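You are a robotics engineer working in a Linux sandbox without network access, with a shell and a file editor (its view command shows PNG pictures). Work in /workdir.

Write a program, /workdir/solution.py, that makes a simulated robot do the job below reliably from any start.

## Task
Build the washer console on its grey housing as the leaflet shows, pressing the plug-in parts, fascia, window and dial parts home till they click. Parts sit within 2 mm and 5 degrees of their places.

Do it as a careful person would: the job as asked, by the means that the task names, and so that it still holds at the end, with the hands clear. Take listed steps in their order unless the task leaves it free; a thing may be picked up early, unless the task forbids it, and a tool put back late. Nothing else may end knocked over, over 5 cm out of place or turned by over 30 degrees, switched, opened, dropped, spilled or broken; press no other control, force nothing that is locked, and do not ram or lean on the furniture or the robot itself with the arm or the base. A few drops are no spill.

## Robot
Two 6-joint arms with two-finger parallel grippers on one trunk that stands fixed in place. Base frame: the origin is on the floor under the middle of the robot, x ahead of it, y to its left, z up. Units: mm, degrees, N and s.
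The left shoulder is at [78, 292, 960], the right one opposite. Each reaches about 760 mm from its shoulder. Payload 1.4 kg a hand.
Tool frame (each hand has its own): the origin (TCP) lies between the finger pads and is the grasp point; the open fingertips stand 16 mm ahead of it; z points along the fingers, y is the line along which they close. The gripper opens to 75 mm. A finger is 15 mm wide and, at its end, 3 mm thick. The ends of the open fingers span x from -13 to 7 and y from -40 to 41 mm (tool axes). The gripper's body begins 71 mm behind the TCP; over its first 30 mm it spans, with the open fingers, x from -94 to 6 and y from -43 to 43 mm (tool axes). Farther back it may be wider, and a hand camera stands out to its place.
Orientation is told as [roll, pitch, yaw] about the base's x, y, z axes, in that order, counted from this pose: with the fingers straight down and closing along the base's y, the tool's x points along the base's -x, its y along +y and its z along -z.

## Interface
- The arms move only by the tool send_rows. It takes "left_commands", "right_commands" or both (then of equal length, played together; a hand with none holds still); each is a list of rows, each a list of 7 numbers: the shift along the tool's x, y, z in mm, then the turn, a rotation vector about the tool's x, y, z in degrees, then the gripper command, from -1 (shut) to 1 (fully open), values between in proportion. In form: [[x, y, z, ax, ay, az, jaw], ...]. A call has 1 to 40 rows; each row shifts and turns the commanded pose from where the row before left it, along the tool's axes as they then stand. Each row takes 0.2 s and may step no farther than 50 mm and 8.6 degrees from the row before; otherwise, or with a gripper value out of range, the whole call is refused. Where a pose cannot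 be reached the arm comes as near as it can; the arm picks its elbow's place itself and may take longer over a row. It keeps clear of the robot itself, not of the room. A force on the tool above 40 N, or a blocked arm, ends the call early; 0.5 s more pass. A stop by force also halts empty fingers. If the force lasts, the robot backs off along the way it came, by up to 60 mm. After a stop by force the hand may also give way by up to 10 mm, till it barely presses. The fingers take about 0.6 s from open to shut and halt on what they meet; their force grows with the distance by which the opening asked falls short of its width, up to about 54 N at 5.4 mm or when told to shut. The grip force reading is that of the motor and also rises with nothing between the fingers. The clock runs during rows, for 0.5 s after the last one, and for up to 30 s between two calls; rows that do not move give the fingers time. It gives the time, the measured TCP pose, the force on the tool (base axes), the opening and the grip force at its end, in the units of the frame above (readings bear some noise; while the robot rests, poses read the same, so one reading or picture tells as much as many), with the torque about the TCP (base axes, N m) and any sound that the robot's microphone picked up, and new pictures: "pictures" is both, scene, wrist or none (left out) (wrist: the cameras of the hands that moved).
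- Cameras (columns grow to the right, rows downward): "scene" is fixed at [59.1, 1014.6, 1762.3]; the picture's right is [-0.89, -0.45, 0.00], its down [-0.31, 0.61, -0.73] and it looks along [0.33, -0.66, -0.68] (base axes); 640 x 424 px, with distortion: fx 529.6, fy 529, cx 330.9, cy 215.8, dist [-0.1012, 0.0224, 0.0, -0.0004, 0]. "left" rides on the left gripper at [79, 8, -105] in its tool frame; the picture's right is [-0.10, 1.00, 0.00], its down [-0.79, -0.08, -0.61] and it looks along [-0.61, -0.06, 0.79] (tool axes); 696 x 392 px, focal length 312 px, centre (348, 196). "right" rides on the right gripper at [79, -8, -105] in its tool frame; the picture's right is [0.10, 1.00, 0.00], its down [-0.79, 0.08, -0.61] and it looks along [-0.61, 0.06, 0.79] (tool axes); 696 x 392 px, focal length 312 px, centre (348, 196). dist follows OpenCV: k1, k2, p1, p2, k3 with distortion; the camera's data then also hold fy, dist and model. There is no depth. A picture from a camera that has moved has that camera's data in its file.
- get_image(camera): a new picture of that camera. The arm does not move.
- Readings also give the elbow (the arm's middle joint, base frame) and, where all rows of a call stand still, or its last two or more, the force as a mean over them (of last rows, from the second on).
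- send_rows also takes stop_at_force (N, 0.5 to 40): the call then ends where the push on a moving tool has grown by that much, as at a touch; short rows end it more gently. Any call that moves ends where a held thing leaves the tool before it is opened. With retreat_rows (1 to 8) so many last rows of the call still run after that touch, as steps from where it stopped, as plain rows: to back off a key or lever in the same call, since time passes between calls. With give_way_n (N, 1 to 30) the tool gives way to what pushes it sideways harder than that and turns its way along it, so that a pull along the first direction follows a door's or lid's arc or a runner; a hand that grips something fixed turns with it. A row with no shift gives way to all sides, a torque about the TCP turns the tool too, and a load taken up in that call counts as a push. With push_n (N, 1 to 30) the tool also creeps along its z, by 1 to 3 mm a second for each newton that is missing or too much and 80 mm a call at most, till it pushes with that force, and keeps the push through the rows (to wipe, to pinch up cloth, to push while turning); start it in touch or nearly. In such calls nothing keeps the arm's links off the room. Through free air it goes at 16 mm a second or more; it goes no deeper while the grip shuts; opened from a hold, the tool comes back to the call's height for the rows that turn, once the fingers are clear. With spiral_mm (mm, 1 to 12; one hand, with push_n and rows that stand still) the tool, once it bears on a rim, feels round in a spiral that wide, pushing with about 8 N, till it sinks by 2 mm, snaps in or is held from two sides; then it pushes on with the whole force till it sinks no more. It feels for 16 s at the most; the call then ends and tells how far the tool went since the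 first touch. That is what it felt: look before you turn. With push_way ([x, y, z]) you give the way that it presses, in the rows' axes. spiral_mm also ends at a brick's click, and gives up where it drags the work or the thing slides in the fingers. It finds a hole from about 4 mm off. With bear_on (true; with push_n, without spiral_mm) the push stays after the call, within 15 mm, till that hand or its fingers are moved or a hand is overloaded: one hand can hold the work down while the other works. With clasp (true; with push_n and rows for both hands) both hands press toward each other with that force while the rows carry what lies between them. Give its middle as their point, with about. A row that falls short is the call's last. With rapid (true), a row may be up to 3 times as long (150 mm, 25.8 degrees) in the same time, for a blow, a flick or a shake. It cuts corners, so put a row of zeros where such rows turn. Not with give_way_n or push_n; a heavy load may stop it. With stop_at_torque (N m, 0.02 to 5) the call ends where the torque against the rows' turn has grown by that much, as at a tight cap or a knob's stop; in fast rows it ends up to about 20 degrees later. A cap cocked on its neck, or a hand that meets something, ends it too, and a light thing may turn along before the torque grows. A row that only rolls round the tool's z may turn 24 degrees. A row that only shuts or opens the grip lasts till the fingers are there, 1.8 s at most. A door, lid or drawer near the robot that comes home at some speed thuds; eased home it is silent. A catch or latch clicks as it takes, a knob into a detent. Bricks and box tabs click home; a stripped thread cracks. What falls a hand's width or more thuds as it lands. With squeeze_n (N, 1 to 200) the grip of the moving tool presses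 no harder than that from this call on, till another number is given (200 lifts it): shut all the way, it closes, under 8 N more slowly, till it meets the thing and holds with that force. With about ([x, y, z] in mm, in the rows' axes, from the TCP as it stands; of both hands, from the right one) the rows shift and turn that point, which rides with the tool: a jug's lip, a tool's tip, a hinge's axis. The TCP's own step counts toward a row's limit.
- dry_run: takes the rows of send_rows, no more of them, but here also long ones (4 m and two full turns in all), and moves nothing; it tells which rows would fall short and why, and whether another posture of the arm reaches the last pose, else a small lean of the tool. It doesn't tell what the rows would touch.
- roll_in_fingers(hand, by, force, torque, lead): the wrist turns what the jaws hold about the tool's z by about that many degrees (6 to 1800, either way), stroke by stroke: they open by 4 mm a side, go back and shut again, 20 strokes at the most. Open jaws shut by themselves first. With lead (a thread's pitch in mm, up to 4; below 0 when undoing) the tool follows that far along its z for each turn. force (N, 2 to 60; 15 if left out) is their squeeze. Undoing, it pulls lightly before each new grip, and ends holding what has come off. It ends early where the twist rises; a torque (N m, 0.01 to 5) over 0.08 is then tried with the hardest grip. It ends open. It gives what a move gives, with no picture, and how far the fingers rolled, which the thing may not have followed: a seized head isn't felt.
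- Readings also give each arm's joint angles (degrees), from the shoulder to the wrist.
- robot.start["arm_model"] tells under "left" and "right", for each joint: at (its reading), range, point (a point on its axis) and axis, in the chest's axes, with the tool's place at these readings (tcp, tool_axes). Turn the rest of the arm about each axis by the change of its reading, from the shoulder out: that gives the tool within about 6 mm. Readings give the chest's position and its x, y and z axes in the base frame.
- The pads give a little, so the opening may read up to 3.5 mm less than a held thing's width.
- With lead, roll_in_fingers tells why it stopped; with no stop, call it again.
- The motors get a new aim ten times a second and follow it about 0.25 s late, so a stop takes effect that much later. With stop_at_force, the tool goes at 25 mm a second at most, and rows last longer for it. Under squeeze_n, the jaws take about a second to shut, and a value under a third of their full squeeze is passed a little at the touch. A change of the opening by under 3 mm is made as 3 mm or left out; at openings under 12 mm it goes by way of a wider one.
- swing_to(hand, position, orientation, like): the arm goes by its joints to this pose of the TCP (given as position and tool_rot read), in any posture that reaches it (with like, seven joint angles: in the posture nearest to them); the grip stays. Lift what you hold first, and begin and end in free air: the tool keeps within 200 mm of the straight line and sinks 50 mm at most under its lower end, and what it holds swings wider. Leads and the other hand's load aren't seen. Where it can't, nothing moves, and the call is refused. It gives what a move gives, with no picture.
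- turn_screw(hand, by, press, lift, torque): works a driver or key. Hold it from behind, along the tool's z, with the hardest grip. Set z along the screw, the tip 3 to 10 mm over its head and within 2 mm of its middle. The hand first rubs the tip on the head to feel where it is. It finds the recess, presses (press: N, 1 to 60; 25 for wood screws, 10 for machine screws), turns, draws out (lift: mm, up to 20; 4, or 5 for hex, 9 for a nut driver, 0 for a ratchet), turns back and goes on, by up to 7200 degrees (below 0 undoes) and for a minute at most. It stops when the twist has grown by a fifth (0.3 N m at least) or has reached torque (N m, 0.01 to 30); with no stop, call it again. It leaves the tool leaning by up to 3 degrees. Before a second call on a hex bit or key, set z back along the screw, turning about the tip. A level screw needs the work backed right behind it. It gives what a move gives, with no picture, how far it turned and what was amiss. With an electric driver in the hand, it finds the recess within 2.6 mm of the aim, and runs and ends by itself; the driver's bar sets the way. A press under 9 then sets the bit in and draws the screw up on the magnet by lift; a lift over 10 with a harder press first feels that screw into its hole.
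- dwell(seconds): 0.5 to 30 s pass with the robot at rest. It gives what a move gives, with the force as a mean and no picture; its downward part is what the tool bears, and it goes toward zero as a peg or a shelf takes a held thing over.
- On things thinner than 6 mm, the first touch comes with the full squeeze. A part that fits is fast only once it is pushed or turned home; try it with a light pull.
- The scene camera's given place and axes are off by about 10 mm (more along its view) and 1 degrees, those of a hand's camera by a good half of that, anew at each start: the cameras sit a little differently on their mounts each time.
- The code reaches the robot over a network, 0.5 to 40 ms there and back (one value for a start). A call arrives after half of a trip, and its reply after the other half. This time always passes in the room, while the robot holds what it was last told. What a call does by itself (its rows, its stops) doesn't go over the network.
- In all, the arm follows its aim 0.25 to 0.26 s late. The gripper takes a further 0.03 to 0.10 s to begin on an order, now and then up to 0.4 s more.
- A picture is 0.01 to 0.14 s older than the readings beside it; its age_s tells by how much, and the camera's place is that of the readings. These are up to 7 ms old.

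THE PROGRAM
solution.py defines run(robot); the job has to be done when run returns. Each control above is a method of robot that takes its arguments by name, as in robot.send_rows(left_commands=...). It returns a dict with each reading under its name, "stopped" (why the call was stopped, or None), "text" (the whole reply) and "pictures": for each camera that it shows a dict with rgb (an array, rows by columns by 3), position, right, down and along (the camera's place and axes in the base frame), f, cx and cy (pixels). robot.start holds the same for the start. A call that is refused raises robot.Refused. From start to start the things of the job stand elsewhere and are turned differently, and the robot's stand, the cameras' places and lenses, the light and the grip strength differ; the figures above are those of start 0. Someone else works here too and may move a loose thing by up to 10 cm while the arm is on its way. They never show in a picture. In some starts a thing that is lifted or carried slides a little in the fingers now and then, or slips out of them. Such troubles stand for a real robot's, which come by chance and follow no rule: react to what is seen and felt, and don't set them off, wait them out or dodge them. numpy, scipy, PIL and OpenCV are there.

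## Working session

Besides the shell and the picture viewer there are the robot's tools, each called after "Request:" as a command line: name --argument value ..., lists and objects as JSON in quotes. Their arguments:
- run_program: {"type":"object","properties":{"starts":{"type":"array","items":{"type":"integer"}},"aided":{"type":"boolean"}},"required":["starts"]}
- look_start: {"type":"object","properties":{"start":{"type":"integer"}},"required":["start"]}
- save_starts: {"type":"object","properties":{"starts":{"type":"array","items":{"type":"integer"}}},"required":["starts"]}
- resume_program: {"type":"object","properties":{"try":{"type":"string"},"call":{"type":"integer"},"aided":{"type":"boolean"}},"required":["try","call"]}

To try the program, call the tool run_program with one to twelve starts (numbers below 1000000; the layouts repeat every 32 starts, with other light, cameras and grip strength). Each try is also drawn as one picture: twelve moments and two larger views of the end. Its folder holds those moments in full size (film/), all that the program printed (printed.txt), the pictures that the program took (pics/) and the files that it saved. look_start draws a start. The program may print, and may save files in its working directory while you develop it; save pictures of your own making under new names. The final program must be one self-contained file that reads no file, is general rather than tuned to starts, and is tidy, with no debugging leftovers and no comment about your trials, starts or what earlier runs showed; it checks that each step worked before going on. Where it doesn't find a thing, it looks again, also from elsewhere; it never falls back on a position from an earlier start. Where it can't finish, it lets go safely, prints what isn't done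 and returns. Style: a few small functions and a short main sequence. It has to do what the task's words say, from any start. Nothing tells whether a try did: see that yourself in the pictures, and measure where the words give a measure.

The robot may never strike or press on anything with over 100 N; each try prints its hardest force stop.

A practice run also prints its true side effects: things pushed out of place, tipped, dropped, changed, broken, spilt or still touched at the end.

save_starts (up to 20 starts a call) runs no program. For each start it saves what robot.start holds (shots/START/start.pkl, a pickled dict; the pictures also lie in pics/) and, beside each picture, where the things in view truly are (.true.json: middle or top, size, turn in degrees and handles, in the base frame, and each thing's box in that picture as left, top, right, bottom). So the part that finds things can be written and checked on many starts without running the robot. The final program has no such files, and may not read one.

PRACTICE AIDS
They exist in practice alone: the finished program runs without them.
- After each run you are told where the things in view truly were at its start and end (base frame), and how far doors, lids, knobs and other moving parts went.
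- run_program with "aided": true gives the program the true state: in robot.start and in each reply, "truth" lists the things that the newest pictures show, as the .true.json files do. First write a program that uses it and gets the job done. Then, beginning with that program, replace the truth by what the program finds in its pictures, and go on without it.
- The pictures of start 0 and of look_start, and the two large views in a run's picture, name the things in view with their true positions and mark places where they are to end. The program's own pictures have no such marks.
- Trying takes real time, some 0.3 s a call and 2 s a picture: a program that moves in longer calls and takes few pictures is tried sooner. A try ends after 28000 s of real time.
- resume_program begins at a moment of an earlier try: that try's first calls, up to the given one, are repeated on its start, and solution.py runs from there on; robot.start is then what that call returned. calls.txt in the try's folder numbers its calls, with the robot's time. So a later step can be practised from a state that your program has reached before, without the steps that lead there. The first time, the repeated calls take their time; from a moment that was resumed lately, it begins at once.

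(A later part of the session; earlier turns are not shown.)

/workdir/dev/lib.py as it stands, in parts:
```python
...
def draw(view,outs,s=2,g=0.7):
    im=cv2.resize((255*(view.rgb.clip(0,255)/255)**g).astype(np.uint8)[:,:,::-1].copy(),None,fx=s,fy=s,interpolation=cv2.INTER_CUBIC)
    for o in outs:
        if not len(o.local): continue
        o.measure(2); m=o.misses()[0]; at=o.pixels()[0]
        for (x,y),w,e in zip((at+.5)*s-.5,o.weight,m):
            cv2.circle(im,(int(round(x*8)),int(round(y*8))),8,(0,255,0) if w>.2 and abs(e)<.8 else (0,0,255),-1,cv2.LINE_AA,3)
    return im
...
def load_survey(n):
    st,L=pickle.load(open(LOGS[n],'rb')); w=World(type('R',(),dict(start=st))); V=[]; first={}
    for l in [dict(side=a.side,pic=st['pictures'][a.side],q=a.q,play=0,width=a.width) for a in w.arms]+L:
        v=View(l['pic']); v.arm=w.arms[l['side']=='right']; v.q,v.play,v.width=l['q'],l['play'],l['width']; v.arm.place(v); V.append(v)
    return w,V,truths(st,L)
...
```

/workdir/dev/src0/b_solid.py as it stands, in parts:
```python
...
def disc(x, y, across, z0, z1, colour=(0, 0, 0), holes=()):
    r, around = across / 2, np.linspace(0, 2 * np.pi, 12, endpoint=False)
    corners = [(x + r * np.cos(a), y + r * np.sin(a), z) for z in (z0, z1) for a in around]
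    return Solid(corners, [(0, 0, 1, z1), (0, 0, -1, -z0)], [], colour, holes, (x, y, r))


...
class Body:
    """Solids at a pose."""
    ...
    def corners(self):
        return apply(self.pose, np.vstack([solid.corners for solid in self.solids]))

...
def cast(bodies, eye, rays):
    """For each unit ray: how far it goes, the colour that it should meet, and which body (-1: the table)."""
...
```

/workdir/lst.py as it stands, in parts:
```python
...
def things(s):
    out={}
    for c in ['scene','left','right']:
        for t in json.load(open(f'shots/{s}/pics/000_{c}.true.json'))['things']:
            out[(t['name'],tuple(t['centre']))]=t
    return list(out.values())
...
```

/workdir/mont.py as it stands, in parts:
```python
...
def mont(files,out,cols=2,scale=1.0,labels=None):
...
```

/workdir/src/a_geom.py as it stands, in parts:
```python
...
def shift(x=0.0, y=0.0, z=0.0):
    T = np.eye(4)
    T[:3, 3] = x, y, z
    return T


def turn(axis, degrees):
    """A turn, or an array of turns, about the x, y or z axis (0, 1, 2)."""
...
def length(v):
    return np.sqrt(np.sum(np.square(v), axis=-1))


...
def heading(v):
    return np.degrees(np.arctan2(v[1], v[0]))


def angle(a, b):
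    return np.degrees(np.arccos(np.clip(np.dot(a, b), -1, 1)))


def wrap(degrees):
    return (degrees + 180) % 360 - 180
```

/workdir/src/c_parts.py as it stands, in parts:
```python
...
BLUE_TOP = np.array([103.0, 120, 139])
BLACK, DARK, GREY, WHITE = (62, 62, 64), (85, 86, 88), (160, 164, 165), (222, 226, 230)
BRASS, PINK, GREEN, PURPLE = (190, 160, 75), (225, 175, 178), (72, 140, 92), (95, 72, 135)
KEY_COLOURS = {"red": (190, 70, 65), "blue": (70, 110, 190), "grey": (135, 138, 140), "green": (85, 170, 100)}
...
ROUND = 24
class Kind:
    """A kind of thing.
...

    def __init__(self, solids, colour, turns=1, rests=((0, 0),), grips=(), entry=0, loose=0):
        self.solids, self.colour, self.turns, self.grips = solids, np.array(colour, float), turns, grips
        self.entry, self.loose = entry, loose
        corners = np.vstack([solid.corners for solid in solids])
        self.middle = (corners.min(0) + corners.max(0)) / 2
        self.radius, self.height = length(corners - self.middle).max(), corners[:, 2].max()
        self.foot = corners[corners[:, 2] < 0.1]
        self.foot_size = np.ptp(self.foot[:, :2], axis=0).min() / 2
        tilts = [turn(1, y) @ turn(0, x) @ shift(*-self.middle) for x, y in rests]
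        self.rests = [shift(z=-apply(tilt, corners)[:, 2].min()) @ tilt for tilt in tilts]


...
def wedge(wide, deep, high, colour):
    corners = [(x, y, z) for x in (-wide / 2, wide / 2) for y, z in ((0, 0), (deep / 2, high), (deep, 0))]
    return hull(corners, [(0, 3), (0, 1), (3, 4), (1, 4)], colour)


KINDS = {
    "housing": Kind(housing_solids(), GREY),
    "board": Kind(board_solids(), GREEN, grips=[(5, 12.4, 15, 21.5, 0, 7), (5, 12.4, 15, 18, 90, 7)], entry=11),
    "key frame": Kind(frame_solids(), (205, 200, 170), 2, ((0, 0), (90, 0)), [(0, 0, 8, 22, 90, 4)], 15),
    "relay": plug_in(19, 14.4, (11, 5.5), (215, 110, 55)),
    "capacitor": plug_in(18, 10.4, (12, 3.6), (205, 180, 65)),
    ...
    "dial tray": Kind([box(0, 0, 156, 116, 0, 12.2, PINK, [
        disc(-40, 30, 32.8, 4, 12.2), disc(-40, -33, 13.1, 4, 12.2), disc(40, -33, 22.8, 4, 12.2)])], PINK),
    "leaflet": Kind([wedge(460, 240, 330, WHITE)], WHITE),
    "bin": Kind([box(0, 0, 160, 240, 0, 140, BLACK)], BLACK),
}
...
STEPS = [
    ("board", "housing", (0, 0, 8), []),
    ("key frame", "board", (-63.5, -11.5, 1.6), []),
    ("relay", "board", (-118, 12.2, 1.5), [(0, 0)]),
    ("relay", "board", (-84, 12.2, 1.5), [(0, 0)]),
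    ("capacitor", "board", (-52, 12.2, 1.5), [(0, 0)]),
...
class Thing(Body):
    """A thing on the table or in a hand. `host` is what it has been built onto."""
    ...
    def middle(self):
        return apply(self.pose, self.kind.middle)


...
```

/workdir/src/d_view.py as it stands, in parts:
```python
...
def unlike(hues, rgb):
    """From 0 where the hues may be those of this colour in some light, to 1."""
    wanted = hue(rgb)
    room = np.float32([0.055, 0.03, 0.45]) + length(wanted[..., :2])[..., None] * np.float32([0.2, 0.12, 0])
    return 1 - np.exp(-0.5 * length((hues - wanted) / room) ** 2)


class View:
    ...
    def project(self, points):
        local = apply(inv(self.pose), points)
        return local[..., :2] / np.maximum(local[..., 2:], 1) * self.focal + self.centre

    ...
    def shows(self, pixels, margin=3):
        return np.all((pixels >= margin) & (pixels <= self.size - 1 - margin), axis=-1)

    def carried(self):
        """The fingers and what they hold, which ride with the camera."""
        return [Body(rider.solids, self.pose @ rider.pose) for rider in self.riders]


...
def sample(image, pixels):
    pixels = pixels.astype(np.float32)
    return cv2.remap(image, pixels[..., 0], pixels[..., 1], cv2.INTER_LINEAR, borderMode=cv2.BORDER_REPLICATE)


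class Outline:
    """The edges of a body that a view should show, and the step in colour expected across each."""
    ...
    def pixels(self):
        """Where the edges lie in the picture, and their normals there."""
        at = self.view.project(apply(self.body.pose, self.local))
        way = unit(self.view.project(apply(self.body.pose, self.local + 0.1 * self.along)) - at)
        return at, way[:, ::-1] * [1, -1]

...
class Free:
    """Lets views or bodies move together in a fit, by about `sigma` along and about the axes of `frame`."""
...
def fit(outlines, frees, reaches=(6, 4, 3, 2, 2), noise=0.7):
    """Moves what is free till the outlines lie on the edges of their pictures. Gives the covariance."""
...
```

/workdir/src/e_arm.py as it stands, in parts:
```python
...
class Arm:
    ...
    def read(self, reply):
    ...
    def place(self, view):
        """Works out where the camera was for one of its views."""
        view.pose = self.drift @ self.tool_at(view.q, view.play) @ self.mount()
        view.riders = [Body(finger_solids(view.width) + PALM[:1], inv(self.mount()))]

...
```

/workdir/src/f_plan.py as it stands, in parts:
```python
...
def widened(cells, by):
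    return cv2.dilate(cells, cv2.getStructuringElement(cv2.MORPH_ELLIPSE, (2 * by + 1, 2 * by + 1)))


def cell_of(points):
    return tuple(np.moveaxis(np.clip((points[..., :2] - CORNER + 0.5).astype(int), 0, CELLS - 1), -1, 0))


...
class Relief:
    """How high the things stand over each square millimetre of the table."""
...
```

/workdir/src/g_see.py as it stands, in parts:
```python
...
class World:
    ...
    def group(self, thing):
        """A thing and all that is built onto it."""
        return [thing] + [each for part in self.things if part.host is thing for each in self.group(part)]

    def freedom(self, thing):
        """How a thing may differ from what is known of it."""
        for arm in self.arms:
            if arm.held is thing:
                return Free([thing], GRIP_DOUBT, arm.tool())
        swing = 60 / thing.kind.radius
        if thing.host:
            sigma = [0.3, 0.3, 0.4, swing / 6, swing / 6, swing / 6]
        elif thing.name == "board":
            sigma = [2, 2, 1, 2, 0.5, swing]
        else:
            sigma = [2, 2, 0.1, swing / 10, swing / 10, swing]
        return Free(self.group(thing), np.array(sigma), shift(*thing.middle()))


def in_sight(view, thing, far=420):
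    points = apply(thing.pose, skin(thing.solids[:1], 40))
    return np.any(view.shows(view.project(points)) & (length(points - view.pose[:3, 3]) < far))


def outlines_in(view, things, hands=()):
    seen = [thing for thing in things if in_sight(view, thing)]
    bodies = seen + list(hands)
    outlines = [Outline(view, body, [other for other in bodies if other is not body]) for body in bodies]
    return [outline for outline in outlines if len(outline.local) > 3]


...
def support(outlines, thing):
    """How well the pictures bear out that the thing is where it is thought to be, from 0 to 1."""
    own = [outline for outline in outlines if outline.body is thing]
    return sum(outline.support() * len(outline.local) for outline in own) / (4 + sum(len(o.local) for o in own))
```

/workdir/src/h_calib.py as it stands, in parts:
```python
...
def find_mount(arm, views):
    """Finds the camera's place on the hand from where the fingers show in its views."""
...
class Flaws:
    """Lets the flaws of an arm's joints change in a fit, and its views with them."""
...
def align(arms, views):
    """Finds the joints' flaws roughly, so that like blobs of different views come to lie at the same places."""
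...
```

View /workdir/v/a.png

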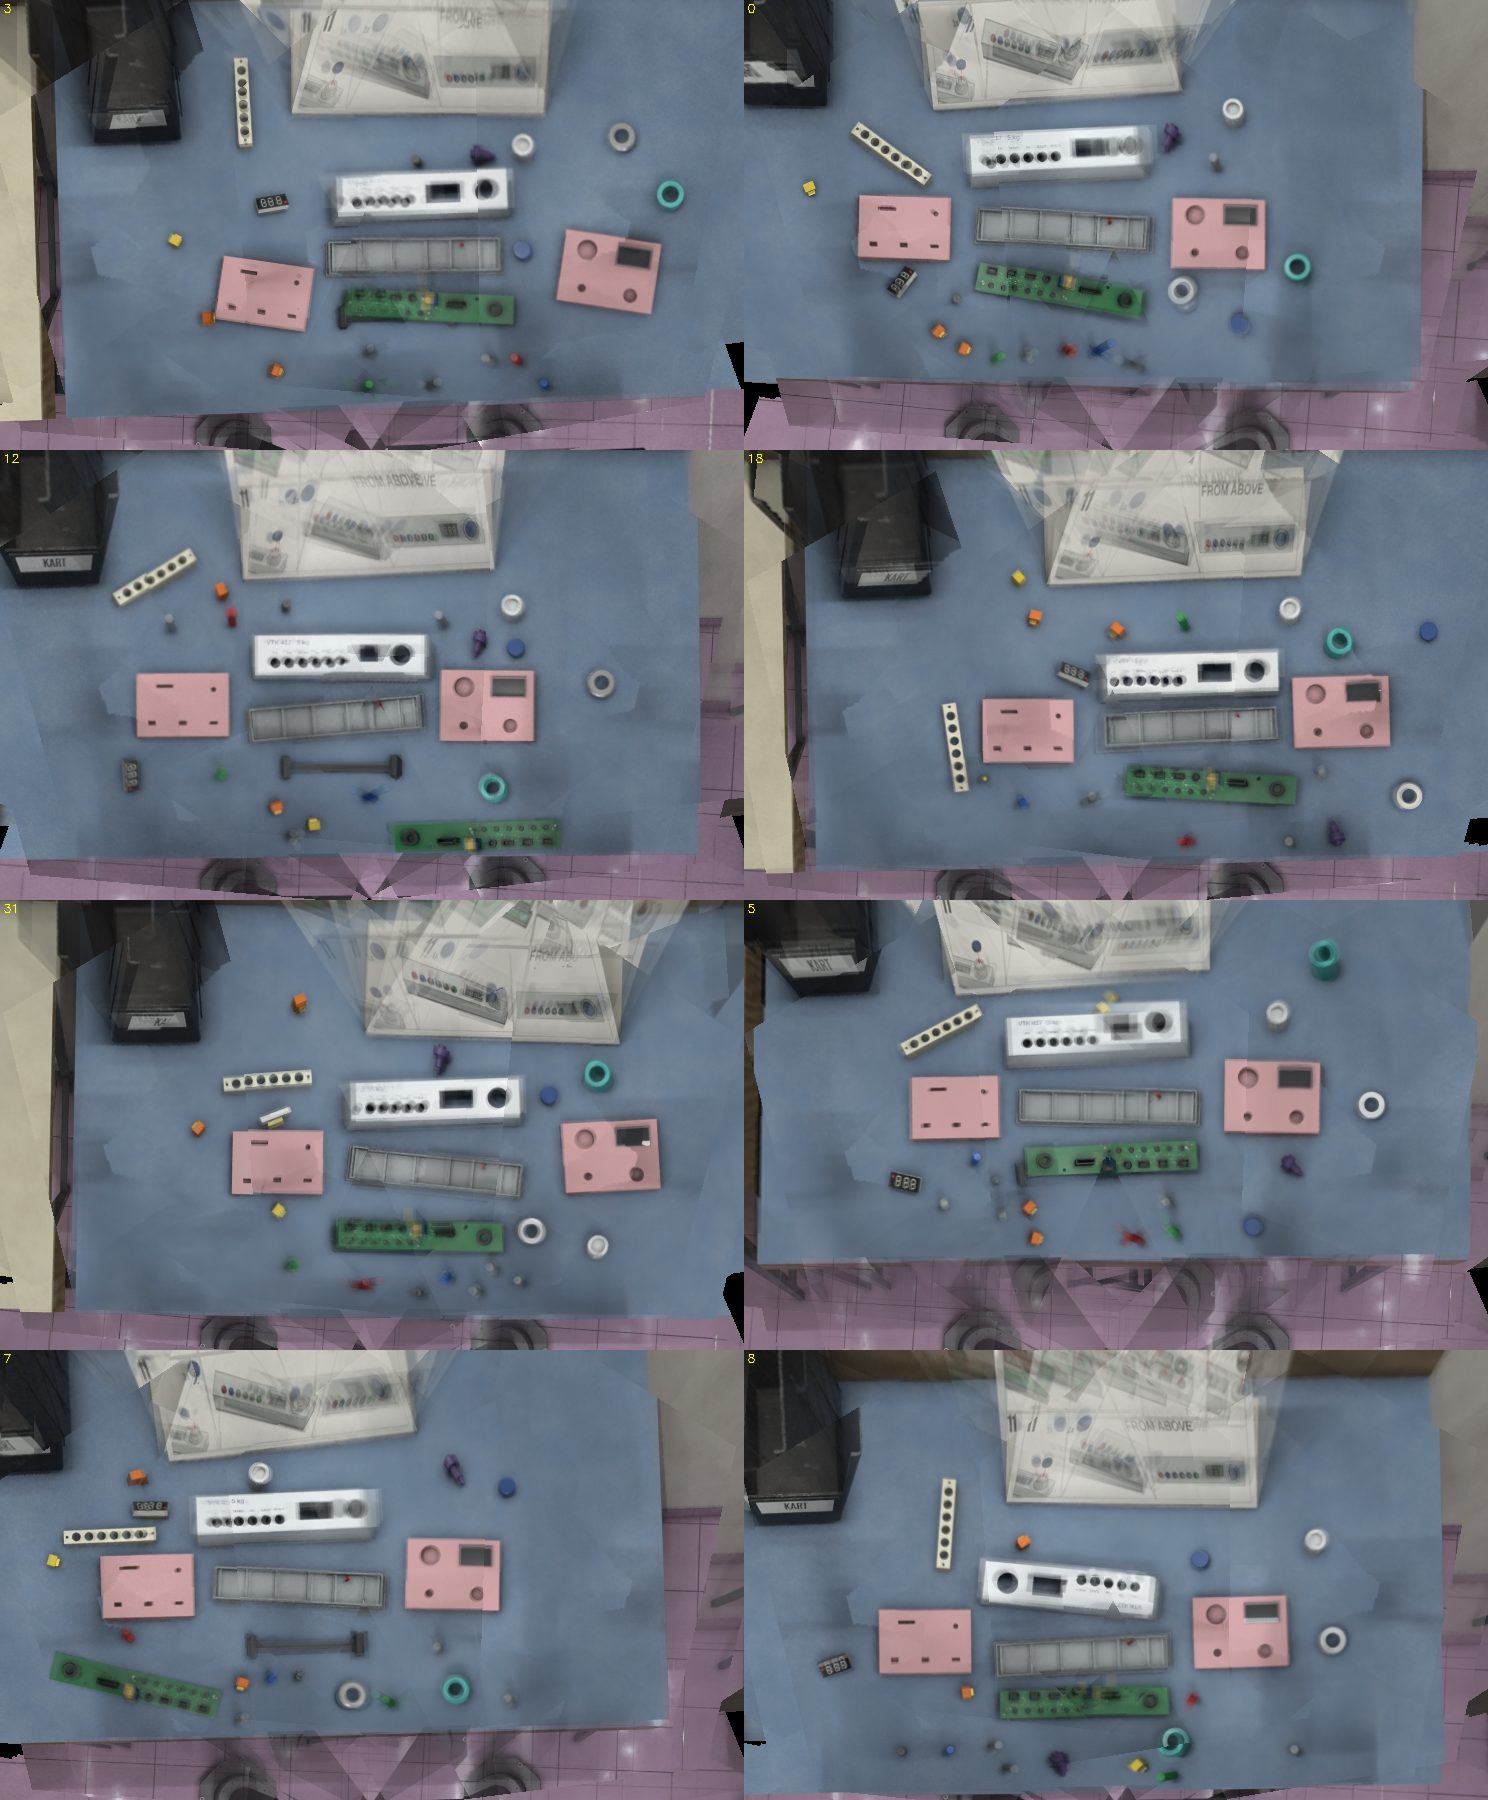

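```bash
cd /workdir; cat > src/i_find.py <<'EOF'


# ---------------------------------------------------------------- finding things

class Scan:
    """A view made ready for searching: how far each pixel sees, and how odd it looks for what is known to be there."""

    def __init__(self, view, known, hands=()):
        self.view, self.eye = view, view.pose[:3, 3]
        self.pixels = np.stack(np.meshgrid(*map(np.arange, view.size)), -1)
        self.rays = view.rays(self.pixels.reshape(-1, 2)).reshape(*self.pixels.shape[:2], 3)
        self.depth = cast([], self.eye, self.rays.reshape(-1, 3))[0].reshape(self.rays.shape[:2]).astype(np.float32)
        self.odd = unlike(view.hues, BLUE_TOP).astype(np.float32)
        for body in [*view.carried(), *hands, *known]:
            self.add(body)

    def frame(self, body, margin=0):
        """The pixels around a body, as slices."""
        at = self.view.project(body.corners())
        low, high = (np.clip(end, 0, self.view.size).astype(int) for end in (at.min(0) - margin, at.max(0) + margin + 2))
        return slice(low[1], high[1]), slice(low[0], high[0])

    def add(self, body):
        """Takes a body as known. Nothing is looked for on the hands or on things that aren't modelled closely."""
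        part = self.frame(body, 8)
        rays, depth, odd = self.rays[part], self.depth[part], self.odd[part]
        if odd.size:
            far, colour, which = (a.reshape(*odd.shape, -1) for a in cast([body], self.eye, rays.reshape(-1, 3)))
            on = ((which[..., 0] == 0) & (far[..., 0] < depth)).astype(np.uint8)
            if isinstance(body, Thing) and not body.kind.rough:
                depth[on > 0] = far[on > 0, 0]
                odd[on > 0] = ndimage.minimum_filter(unlike(self.view.hues[part], colour), 3)[on > 0] * 0.6
                odd[widened(on, 2) > on] *= 0.4
            else:
                depth[widened(on, 7) > 0] = 0

    def gain(self, points, colour):
        """How much better this colour at these points would explain the picture; and which of them it shows."""
        at, to = self.view.project(points), points - self.eye
        shown = self.view.shows(at, 0) & (to @ self.view.pose[:3, 2] > 30) & (length(to) < sample(self.depth, at) + 4)
        return (sample(self.odd, at) - unlike(sample(self.view.hues, at), colour)) * shown, shown

    def worth(self, point):
        """How much the view counts for a place."""
        to = point - self.eye
        return np.abs(to[..., 2]) / length(to) * np.minimum(300 / length(to), 1) ** 2

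    def match(self, thing, shifts):
        """For each shift of a thing: the gain over its outline, in square mm, and the area shown."""
        at, far = self.view.project(thing.corners()), length(thing.middle() - self.eye)
        stride = max(np.sqrt(np.prod(np.ptp(at, axis=0)) / 300), 0.8)
        grid = np.mgrid[tuple(slice(low, high, stride) for low, high in zip(at.min(0), at.max(0)))].reshape(2, -1).T
        rays = self.view.rays(grid)
        depth, colour, which = cast([thing], self.eye, rays)
        if (which < 0).all():
            return np.zeros((2, len(shifts)))
        area = (stride * far / self.view.focal[0]) ** 2 * (rays @ self.view.pose[:3, 2]) ** 3
        on = which == 0
        return np.array(self.gain(self.eye + rays[on] * depth[on, None] + shifts[:, None], colour[on])) @ area[on]


def candidates(scans, kind, grid, floor):
    """Where on a grid of 2 mm the pictures show the colour and the size of a kind: places and headings."""
    points, total, weight = np.dstack([grid, floor + min(kind.height / 2, 15)]), 0, 0.15
    for scan in scans:
        gain, shown = scan.gain(points, kind.colour)
        total, weight = total + gain * scan.worth(points), weight + shown * scan.worth(points)
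    total, (long, wide) = (total / weight).astype(np.float32), np.ptp(Body(kind.solids, np.eye(4)).corners()[:, :2], axis=0)
    span = np.arange(-int(kind.radius / 2) - 5, int(kind.radius / 2) + 6) * 2
    offsets, yaws, fits = np.dstack(np.meshgrid(span, span, indexing="ij")), np.arange(0, 180, 3 if long > 100 else 180), []
    for yaw in yaws:
        outside = (np.abs(offsets @ turn(2, yaw)[:2, :2]) - np.array([long if long > 100 else wide, wide]) / 2).max(-1)
        fits.append(cv2.filter2D(total, -1, (outside < 0) - 0.7 * (np.abs(outside - 5) < 5) * (long > 100), borderType=cv2.BORDER_CONSTANT))
    best = np.max(fits, axis=0)
    peaks = np.argwhere((best == ndimage.maximum_filter(best, 9)) & (best > 0.3 * best.max()) & (best > 0))
    peaks = sorted(map(tuple, peaks), key=lambda peak: -best[peak])[:2 if long > 100 else 4]
    return [(np.r_[grid[peak], floor[peak]], yaws[np.argmax([fitted[peak] for fitted in fits])]) for peak in peaks]


def merit(scans, thing, shifts):
    """For each shift of a thing, its mean gain and its mean area in the scans."""
    weight = np.array([scan.worth(thing.middle()) for scan in scans])
    return np.tensordot(weight / weight.sum(), [scan.match(thing, shifts) for scan in scans], 1)


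def best_pose(scans, name, place, heading_seen, known):
    """The best fit of a kind of thing near a place: its gain, its share of the area shown, and the thing."""
    kind, tried = KINDS[name], []
    around = place + UP * min(kind.height, 12) + np.array([(x, y, 0) for x in (-0.6, 0, 0.6) for y in (-0.6, 0, 0.6)]) * kind.radius
    seen = [scan.gain(around[None], kind.colour)[1].mean() * scan.worth(place) for scan in scans]
    scans = [scans[i] for i in np.argsort(seen)[::-1][:4] if seen[i] > 0.2 * max(seen)]
    shifts = np.array([(x, y, 0) for x in range(-3, 4) for y in range(-3, 4)]) * np.clip(kind.radius / 8, 1.7, 3)
    for rest in kind.rests if scans else ():
        turns = kind.turns if abs(rest[2, 2]) > 0.98 else 1
        for yaw in np.arange(0, 360 / turns, 180 if kind.radius > 60 else 20):
            thing = Thing(name, shift(*place) @ turn(2, heading_seen + yaw) @ rest)
            gain = merit(scans, thing, shifts)[0]
            thing.pose = shift(*shifts[gain.argmax()]) @ thing.pose
            tried.append((gain.max(), thing))
    best = 0, 0, None
    for _, thing in sorted(tried, key=lambda pair: -pair[0])[:5]:
        free = Free([thing], lying_doubt(thing), shift(*thing.middle()))
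        for reaches in ((5, 4, 3), (3, 2, 2)):
            outlines = [Outline(scan.view, thing, [body for body in known if length(body.middle() - place) < body.kind.radius + 80])
                        for scan in scans]
            fit(outlines, [free], reaches)
        gain, area = merit(scans, thing, np.zeros((1, 3)))[:, 0]
        if gain * (1 + support(outlines, thing)) > best[0]:
            best = gain * (1 + support(outlines, thing)), gain / (area + 20), thing
    return best


def search(world, scans, names, low, high):
    """Looks for things in a part of the table, and adds those that it finds to the world. Gives the names left."""
    grid, left = np.dstack(np.meshgrid(*[np.arange(a, b, 2.0) for a, b in zip(low, high)], indexing="ij")), []
    for name in sorted(names, key=lambda name: -KINDS[name].radius):
        top = Relief([thing for thing in world.things if not thing.kind.rough]).top[cell_of(grid)]
        floor = ndimage.median_filter(top, 5) if KINDS[name].radius < 60 else np.full(top.shape, TABLE)
        fits = [best_pose(scans, name, *candidate, world.things) for candidate in candidates(scans, KINDS[name], grid, floor)]
        print(name,[(round(f[0]),round(f[1],2),f[2] and f[2].middle().round()) for f in fits]) if VERBOSE else 0
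        _, share, thing = max(fits, key=lambda found: found[0], default=(0, 0, None))
        if share > 0.2:
            world.things.append(thing)
            for scan in scans:
                scan.add(thing)
        else:
            left.append(name)
    return left
EOF
python3 - <<'EOF'
p='/workdir/src/c_parts.py'; s=open(p).read()
s=s.replace("grips=(), entry=0, loose=0):","grips=(), entry=0, loose=0, rough=False):").replace("self.entry, self.loose = entry, loose","self.entry, self.loose, self.rough = entry, loose, rough")
s=s.replace('''    "leaflet": Kind([wedge(460, 240, 330, WHITE)], WHITE),
    "bin": Kind([box(0, 0, 160, 240, 0, 140, BLACK)], BLACK),''','''    "board rest": Kind([box(0, 0, 172, 14, 0, 4, DARK)] + [box(x, 0, 14, 36, 0, 12, DARK) for x in (-93, 93)], DARK, 2),
    "leaflet": Kind([wedge(420, 200, 280, PAPER)], PAPER, 2, rough=True),
    "bin": Kind([box(0, 0, 230, 146, 0, 120, BLACK)], BLACK, 2, rough=True),''')
s=s.replace("BRASS, PINK,","PAPER = (190, 188, 180)\nBRASS, PINK,")
s=s.replace("disc(40, -33, 22.8, 4, 12.2)])","disc(40, -33, 22.8, 4, 12.2),\n        box(36, 30, 51, 27, 9.2, 12.2)])")
open(p,'w').write(s)
p='/workdir/src/g_see.py'; s=open(p).read()
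s=s.replace('''        swing = 60 / thing.kind.radius
        if thing.host:
            sigma = [0.3, 0.3, 0.4, swing / 6, swing / 6, swing / 6]
        elif thing.name == "board":
            sigma = [2, 2, 1, 2, 0.5, swing]
        else:
            sigma = [2, 2, 0.1, swing / 10, swing / 10, swing]
        return Free(self.group(thing), np.array(sigma), shift(*thing.middle()))
''','''        seated = np.r_[0.3, 0.3, 0.4, np.full(3, 10 / thing.kind.radius)]
        return Free(self.group(thing), seated if thing.host else lying_doubt(thing), shift(*thing.middle()))


def lying_doubt(thing):
    swing = 60 / thing.kind.radius
    return np.array([2, 2, 2, 3, 3, swing] if thing.name == "board" else [2, 2, 0.1, swing / 10, swing / 10, swing])
''')
open(p,'w').write(s)
EOF
echo "VERBOSE=0" >> dev/lib.py
cat > /tmp/t.py <<'EOF'
exec(open('/workdir/dev/lib.py').read())
VERBOSE=1
n=int(sys.argv[1])
w,V,T=load_survey(n); t=time.time()
for a in w.arms: find_mount(a,[v for v in V if v.arm is a])
align(w.arms,V); t1=time.time(); S=[Scan(v,[]) for v in V]; t2=time.time()
names=[s[0] for s in STEPS]+['housing','plug tray','dial tray','board rest','leaflet','bin']
print(search(w,S,names,(170,-640),(960,640))); print(t1-t,t2-t1,time.time()-t2)
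pickle.dump([(t.name,t.pose) for t in w.things],open('/tmp/th.pkl','wb'))
ims=[draw(v,outlines_in(v,w.things),1) for v in V]; mont([ims[i] for i in (2,6,7,11,12,14)],'v/a.png',2,1)
EOF
sed -i 's/def in_sight(view, thing, far=420)/def in_sight(view, thing, far=600)/' src/g_see.py; python3 /tmp/t.py 3
```

```text
leaflet [(37943, np.float64(0.79), array([807., -80., 880.])), (11403, np.float64(0.23), array([ 743., -178.,  880.]))]
fascia [(16284, np.float64(0.88), array([568., -79., 756.])), (3181, np.float64(0.28), array([476., -65., 756.]))]
housing [(10472, np.float64(0.78), array([476., -68., 748.]))]
bin [(10215, np.float64(0.35), array([781., 403., 800.])), (11178, np.float64(0.4), array([800., 405., 800.]))]
board [(2955, np.float64(0.24), array([390., -95., 764.])), (0, 0, None)]
board rest [(594, np.float64(0.19), array([653., 547., 746.])), (330, np.float64(0.14), array([188., 230., 746.]))]
dial tray [(8478, np.float64(0.71), array([406., 183., 746.])), (18121, np.float64(0.79), array([ 447., -393.,  746.]))]
plug tray [(13286, np.float64(0.85), array([412., 182., 746.]))]
key frame [(2125, np.float64(0.6), array([729., 216., 746.])), (2197, np.float64(0.8), array([511., 569., 751.]))]
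window [(515, np.float64(0.34), array([195., 174., 743.])), (0, 0, None), (0, 0, None), (344, np.float64(0.2), array([ 196., -161.,  743.]))]
display [(516, np.float64(0.43), array([ 189., -176.,  748.])), (431, np.float64(0.34), array([ 202., -256.,  748.])), (220, np.float64(0.15), array([ 471., -433.,  757.])), (388, np.float64(0.31), array([182., 277., 748.]))]
light ring [(678, np.float64(0.32), array([ 573., -493.,  751.]))]
bezel [(371, np.float64(0.28), array([ 662., -250.,  745.])), (305, np.float64(0.28), array([287., 573., 745.])), (276, np.float64(0.28), array([691., 589., 745.])), (283, np.float64(0.27), array([637., 587., 745.]))]
rotor [(0, np.float64(0.0), array([ 218., -378.,  760.])), (0, np.float64(0.0), array([ 229., -526.,  751.])), (0, np.float64(0.0), array([ 218., -347.,  751.])), (0, np.float64(0.0), array([ 192., -333.,  751.]))]
knob [(438, np.float64(0.36), array([ 670., -413.,  749.])), (192, np.float64(0.18), array([277., 574., 749.])), (193, np.float64(0.18), array([303., 577., 749.])), (182, np.float64(0.17), array([ 214., -275.,  749.]))]
red key [(135, np.float64(0.3), array([ 302., -240.,  754.]))]
blue key [(136, np.float64(0.33), array([ 262., -285.,  754.]))]
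grey key [(222, np.float64(0.43), array([552., 177., 747.])), (43, np.float64(0.08), array([ 644., -247.,  756.])), (203, np.float64(0.49), array([ 300., -196.,  754.])), (95, np.float64(0.2), array([789., 220., 747.]))]
grey key [(168, np.float64(0.35), array([562., 156., 747.])), (43, np.float64(0.08), array([ 644., -247.,  756.])), (203, np.float64(0.49), array([ 300., -196.,  754.])), (139, np.float64(0.28), array([566., 166., 747.]))]
grey key [(168, np.float64(0.35), array([562., 156., 747.])), (43, np.float64(0.08), array([ 644., -247.,  756.])), (139, np.float64(0.28), array([566., 166., 747.])), (95, np.float64(0.2), array([789., 220., 747.]))]
green key [(71, np.float64(0.17), array([256.,   8., 755.]))]
relay [(301, np.float64(0.52), array([284., 160., 750.])), (224, np.float64(0.42), array([370., 275., 750.]))]
relay [(224, np.float64(0.42), array([370., 275., 750.]))]
cap [(0, np.float64(0.0), array([ 216., -314.,  744.])), (0, np.float64(0.0), array([ 216., -334.,  744.])), (0, np.float64(0.0), array([ 218., -370.,  744.])), (0, np.float64(0.0), array([ 214., -284.,  744.]))]
capacitor [(296, np.float64(0.5), array([505., 330., 745.]))]
buzzer [(82, np.float64(0.38), array([171., 287., 748.])), (97, np.float64(0.34), array([360.,  48., 748.])), (76, np.float64(0.35), array([ 191., -274.,  748.])), (127, np.float64(0.55), array([171., 178., 748.]))]
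['board rest', 'rotor', 'green key', 'cap']
1.6207575798034668 1.6149005889892578 69.14190936088562
```

```bash
cd /workdir; python3 - <<'EOF'
p='/workdir/src/d_view.py'; s=open(p).read()
s=s.replace('''    pixels = pixels.astype(np.float32)
    return cv2.remap(image, pixels[..., 0], pixels[..., 1], cv2.INTER_LINEAR, borderMode=cv2.BORDER_REPLICATE)''','''    count = pixels.size // 2
    rows = np.resize(pixels.astype(np.float32), (count // 256 + 1, 256, 2))
    found = cv2.remap(image, rows, None, cv2.INTER_LINEAR, borderMode=cv2.BORDER_REPLICATE)
    return found.reshape(-1, *image.shape[2:])[:count].reshape(pixels.shape[:-1] + image.shape[2:])''')
open(p,'w').write(s)
p='/workdir/src/i_find.py'; s=open(p).read()
s=s.replace('''    def gain(self, points, colour):
        """How much better this colour at these points would explain the picture; and which of them it shows."""''','''    def gain(self, points, colour=None):
        """How odd the points look, less how unlike a colour; and which of them the view shows."""''')
s=s.replace('''        return (sample(self.odd, at) - unlike(sample(self.view.hues, at), colour)) * shown, shown''','''        return (sample(self.odd, at) - (0 if colour is None else unlike(sample(self.view.hues, at), colour))) * shown, shown''')
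a=s.index('def candidates'); b=s.index('    span = np.arange(-int')
s=s[:a]+'''def fused(scans, points, colour=None):
    """The mean gain at the points over all scans that show them, and how well they are shown."""
    total, weight = np.zeros((2,) + points.shape[:-1], np.float32)
    for scan in scans:
        gain, shown = scan.gain(points, colour)
        total += gain * scan.worth(points)
        weight += shown * scan.worth(points)
    return total / (weight + 0.05), weight


def candidates(scans, kind, points, odd):
    """Where on a grid of 2 mm the pictures show the colour and the size of a kind: places and headings."""
    total, (long, wide) = odd - 1, np.ptp(Body(kind.solids, np.eye(4)).corners()[:, :2], axis=0)
    total[odd > 0.25] = fused(scans, points[odd > 0.25], kind.colour)[0]
    total, long, wide = (total, long, wide) if long > 100 else (total.clip(0), wide, wide)
'''+s[b:]
s=s.replace("np.array([long if long > 100 else wide, wide]) / 2","np.array([long, wide]) / 2")
s=s.replace("[(np.r_[grid[peak], floor[peak]], yaws","[(points[peak] - 5 * UP, yaws")
a=s.index('def search')
s=s[:a]+'''def search(world, scans, names, area):
    """Looks for things in an area of the table, and adds those that it finds to the world. Gives the names left."""
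    left, grid = [], np.dstack(np.meshgrid(*[np.arange(a, b, 2.0) for a, b in zip(*area)], indexing="ij"))
    names = sorted(names, key=lambda name: (KINDS[name].rough, KINDS[name].bulk), reverse=True)
    for large, some in itertools.groupby(names, lambda name: KINDS[name].radius > 60):
        top = Relief([thing for thing in world.things if not (large or thing.kind.rough)]).top[cell_of(grid)]
        points = np.dstack([grid, ndimage.median_filter(top, 5) + 5])
        odd = fused(scans, points)[0] * world.table[cell_of(grid)]
        for name in some:
            fits = [best_pose(scans, name, *spot, world.things) for spot in candidates(scans, KINDS[name], points, odd)]
            print(name,[(round(f[0]),round(float(f[1]),2),f[2] and f[2].middle().round()) for f in fits]) if VERBOSE else 0
            _, share, thing = max(fits, key=lambda found: found[0], default=(0, 0, None))
            if share > 0.2:
                world.things.append(thing)
                for scan in scans:
                    scan.add(thing)
            else:
                left.append(name)
    return left


def map_table(world, scans):
    """Notes where the table top is, and where it is bare."""
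    grid = np.dstack([*np.meshgrid(*[np.arange(0, n, 4) + c for n, c in zip(CELLS, CORNER)], indexing="ij"), np.full(CELLS // 4, TABLE)])
    odd, weight = fused(scans, grid)
    bare = cv2.morphologyEx(((odd < 0.4) & (weight > 0.05)).astype(np.uint8), cv2.MORPH_OPEN, np.ones((5, 5)))
    _, labels, sizes, _ = cv2.connectedComponentsWithStats(bare)
    wide = np.argwhere(np.isin(labels, 1 + np.flatnonzero(sizes[1:, 4] > 0.1 * sizes[1:, 4].max())))
    table = cv2.fillConvexPoly(np.zeros_like(bare), cv2.convexHull(wide[:, ::-1].astype(np.int32)), 1)
    world.table, world.bare = (np.kron(cells, np.ones((4, 4))) > 0 for cells in (cv2.erode(table, np.ones((3, 3))), bare & table))


def adjust(world, views):
    """Fits the joints' flaws and the things to all the views at once."""
    things = [thing for thing in world.things if not thing.kind.rough]
    for reaches in ((6, 5, 4), (4, 3, 3), (3, 2, 2)):
        frees = [Flaws(arm, views) for arm in world.arms] + [Free([thing], lying_doubt(thing) * [8, 8, 1, 1, 1, 1], shift(*thing.middle())) for thing in things]
        frees += [Free([view], np.array([0.4, 0.4, 0.4, 0.1, 0.1, 0.1]), view.pose) for view in views]
        fit([outline for view in views for outline in outlines_in(view, things)], frees, reaches)
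        for view in views:
            view.arm.place(view)
'''
open(p,'w').write(s)
p='/workdir/src/c_parts.py'; s=open(p).read()
s=s.replace('''        self.foot = corners''','''        self.bulk = np.prod(np.sort(np.ptp(corners, axis=0))[1:]) * (0.8 if turns == ROUND else 1)
        self.foot = corners''')
open(p,'w').write(s)
EOF
cat >> dev/lib.py <<'EOF'
def check(w,T):
    out=[];E=[]
    for t in T:
        c=[x for x in w.things if x.name==t['kind']]
        if not c: out.append(f"MISSING {t['kind']}"); continue
        x=min(c,key=lambda x:length(x.middle()-t['centre'])); e=x.middle()-t['centre']; E.append(e)
    E=np.array(E); med=np.median(E,0)
    for t in T:
        c=[x for x in w.things if x.name==t['kind']]
        if not c: continue
        x=min(c,key=lambda x:length(x.middle()-t['centre'])); e=x.middle()-t['centre']; tilt=angle(x.pose[:3,2],UP)
        dy=wrap(heading(x.pose[:3,0])-t['yaw']); dy=0 if x.kind.turns>2 else wrap(dy*x.kind.turns)/x.kind.turns
        if length(e-med)>3.5 or abs(tilt-t['tilt'])>6 or (abs(dy)>5 and abs(x.pose[2,0])<.5): out.append(f"{t['kind']} {e} tilt {tilt:.0f}/{t['tilt']} yaw {dy:.0f}")
    print('  median',med,'sd',np.median(np.abs(E-med),0)*1.48,*out,sep=' | ')
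EOF
cat > /tmp/t.py <<'EOF'
exec(open('/workdir/dev/lib.py').read())
VERBOSE=len(sys.argv)==2
for n in map(int,sys.argv[1:]):
    w,V,T=load_survey(n); t=[time.time()]
    for a in w.arms: find_mount(a,[v for v in V if v.arm is a])
    align(w.arms,V); S=[Scan(v,[]) for v in V]; map_table(w,S); t.append(time.time())
    names=[s[0] for s in STEPS]+['housing','plug tray','dial tray','board rest','leaflet','bin']; area=((170,-640),(960,640))
    left=search(w,S,[x for x in names if KINDS[x].radius>60],area); t.append(time.time())
    adjust(w,V); t.append(time.time())
    S=[Scan(v,w.things) for v in V]; map_table(w,[Scan(v,[]) for v in V])
    left+=search(w,S,[x for x in names if KINDS[x].radius<60],area); t.append(time.time())
    adjust(w,V); t.append(time.time()); print(n,left,np.diff(t)); check(w,T)
    pickle.dump(([(x.name,x.pose) for x in w.things],[a.flaws for a in w.arms]),open(f'/workdir/dev/th{n}.pkl','wb'))
ims=[draw(v,outlines_in(v,w.things),1) for v in V]; mont([ims[i] for i in (2,6,7,11,12,14)],'v/a.png',2,1)
EOF
python3 /tmp/t.py 3
```

```text
leaflet [(37699, 0.76, array([804., -84., 880.])), (6549, 0.17, array([ 729., -176.,  880.]))]
bin [(0, 0.0, None), (0, 0.0, None)]
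dial tray [(8432, 0.71, array([406., 183., 746.])), (18118, 0.79, array([ 447., -393.,  746.]))]
fascia [(16254, 0.88, array([568., -79., 756.])), (3827, 0.32, array([474., -66., 756.]))]
housing [(10580, 0.78, array([477., -68., 748.]))]
plug tray [(13286, 0.85, array([412., 182., 746.]))]
board [(2955, 0.24, array([390., -95., 764.])), (2327, 0.21, array([389., -94., 761.]))]
board rest [(632, 0.23, array([767., 405., 746.])), (838, 0.28, array([753., 400., 746.]))]
key frame [(2124, 0.6, array([729., 216., 746.])), (172, 0.05, array([780., 424., 746.]))]
window [(101, 0.07, array([710., 375., 743.])), (93, 0.06, array([780., 409., 743.])), (0, 0.0, None), (0, 0.0, None)]
bezel [(329, 0.24, array([ 656., -251.,  745.])), (331, 0.24, array([ 656., -251.,  745.])), (329, 0.24, array([ 656., -251.,  745.])), (674, 0.5, array([ 670., -416.,  745.]))]
light ring [(620, 0.31, array([ 570., -494.,  751.]))]
display [(702, 0.53, array([767., 417., 752.])), (227, 0.16, array([ 470., -434.,  757.])), (473, 0.38, array([723., 366., 751.])), (448, 0.39, array([745., 356., 748.]))]
knob [(1082, 0.68, array([ 645., -252.,  749.])), (462, 0.44, array([704., 377., 749.])), (245, 0.23, array([555., 167., 757.])), (245, 0.23, array([555., 167., 757.]))]
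rotor [(13, 0.01, array([ 634., -184.,  751.])), (14, 0.02, array([ 634., -185.,  751.]))]
cap [(0, 0.0, None), (0, 0.0, None), (0, 0.0, None), (0, 0.0, None)]
relay [(326, 0.52, array([284., 156., 747.])), (222, 0.38, array([372., 271., 747.]))]
relay [(222, 0.38, array([372., 271., 747.]))]
capacitor [(300, 0.53, array([503., 326., 745.]))]
red key [(116, 0.28, array([ 301., -239.,  754.]))]
blue key [(128, 0.32, array([ 261., -284.,  754.]))]
grey key [(281, 0.62, array([707., 375., 747.])), (226, 0.44, array([555., 155., 747.])), (221, 0.43, array([551., 176., 747.])), (221, 0.45, array([554., 163., 747.]))]
grey key [(226, 0.44, array([555., 155., 747.])), (221, 0.43, array([551., 176., 747.])), (221, 0.45, array([554., 163., 747.])), (170, 0.38, array([698., 401., 747.]))]
grey key [(170, 0.38, array([698., 401., 747.])), (165, 0.32, array([555., 180., 747.])), (165, 0.35, array([709., 447., 747.])), (105, 0.35, array([713., 351., 747.]))]
green key [(85, 0.18, array([257.,   8., 754.]))]
buzzer [(115, 0.47, array([731., 434., 747.])), (98, 0.4, array([363.,  45., 747.])), (107, 0.37, array([559., 180., 748.])), (106, 0.37, array([559., 180., 748.]))]
3 ['bin', 'window', 'rotor', 'cap', 'green key'] [ 4.09 18.16  4.51 31.39  5.92]
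  median | [15.01 19.33 -0.4 ] | sd | [23.42 13.49  1.05] | MISSING green key | housing [ 8.3  16.13 -0.82] tilt 0/0 yaw 2 | board [ 9.45 12.93  0.17] tilt 0/0 yaw 2 | key frame [-0.81 25.4  -1.11] tilt 0/0 yaw 2 | red key [15.01  9.93 -0.27] tilt 0/0 yaw 0 | blue key [15.84  8.84 -0.4 ] tilt 1/0 yaw 0 | grey key [303.89 260.62  -8.08] tilt 90/0 yaw 0 | grey key [267.89 361.62  -8.08] tilt 90/0 yaw 0 | grey key [247.89 160.62  -8.08] tilt 90/0 yaw 0 | light ring [24.02 19.84 -0.3 ] tilt 1/0 yaw 0 | fascia [ 9.26 19.33 -0.16] tilt 0/0 yaw 2 | relay [-3.32 14.37 -4.72] tilt 90/122 yaw 0 | relay [ 0.74 10.21  0.4 ] tilt 89/90 yaw 3 | capacitor [-4.66 18.18  0.06] tilt 91/90 yaw 2 | buzzer [110.45 530.03  -1.11] tilt 90/0 yaw 0 | display [207.66 269.13   5.73] tilt 90/22 yaw -2
```

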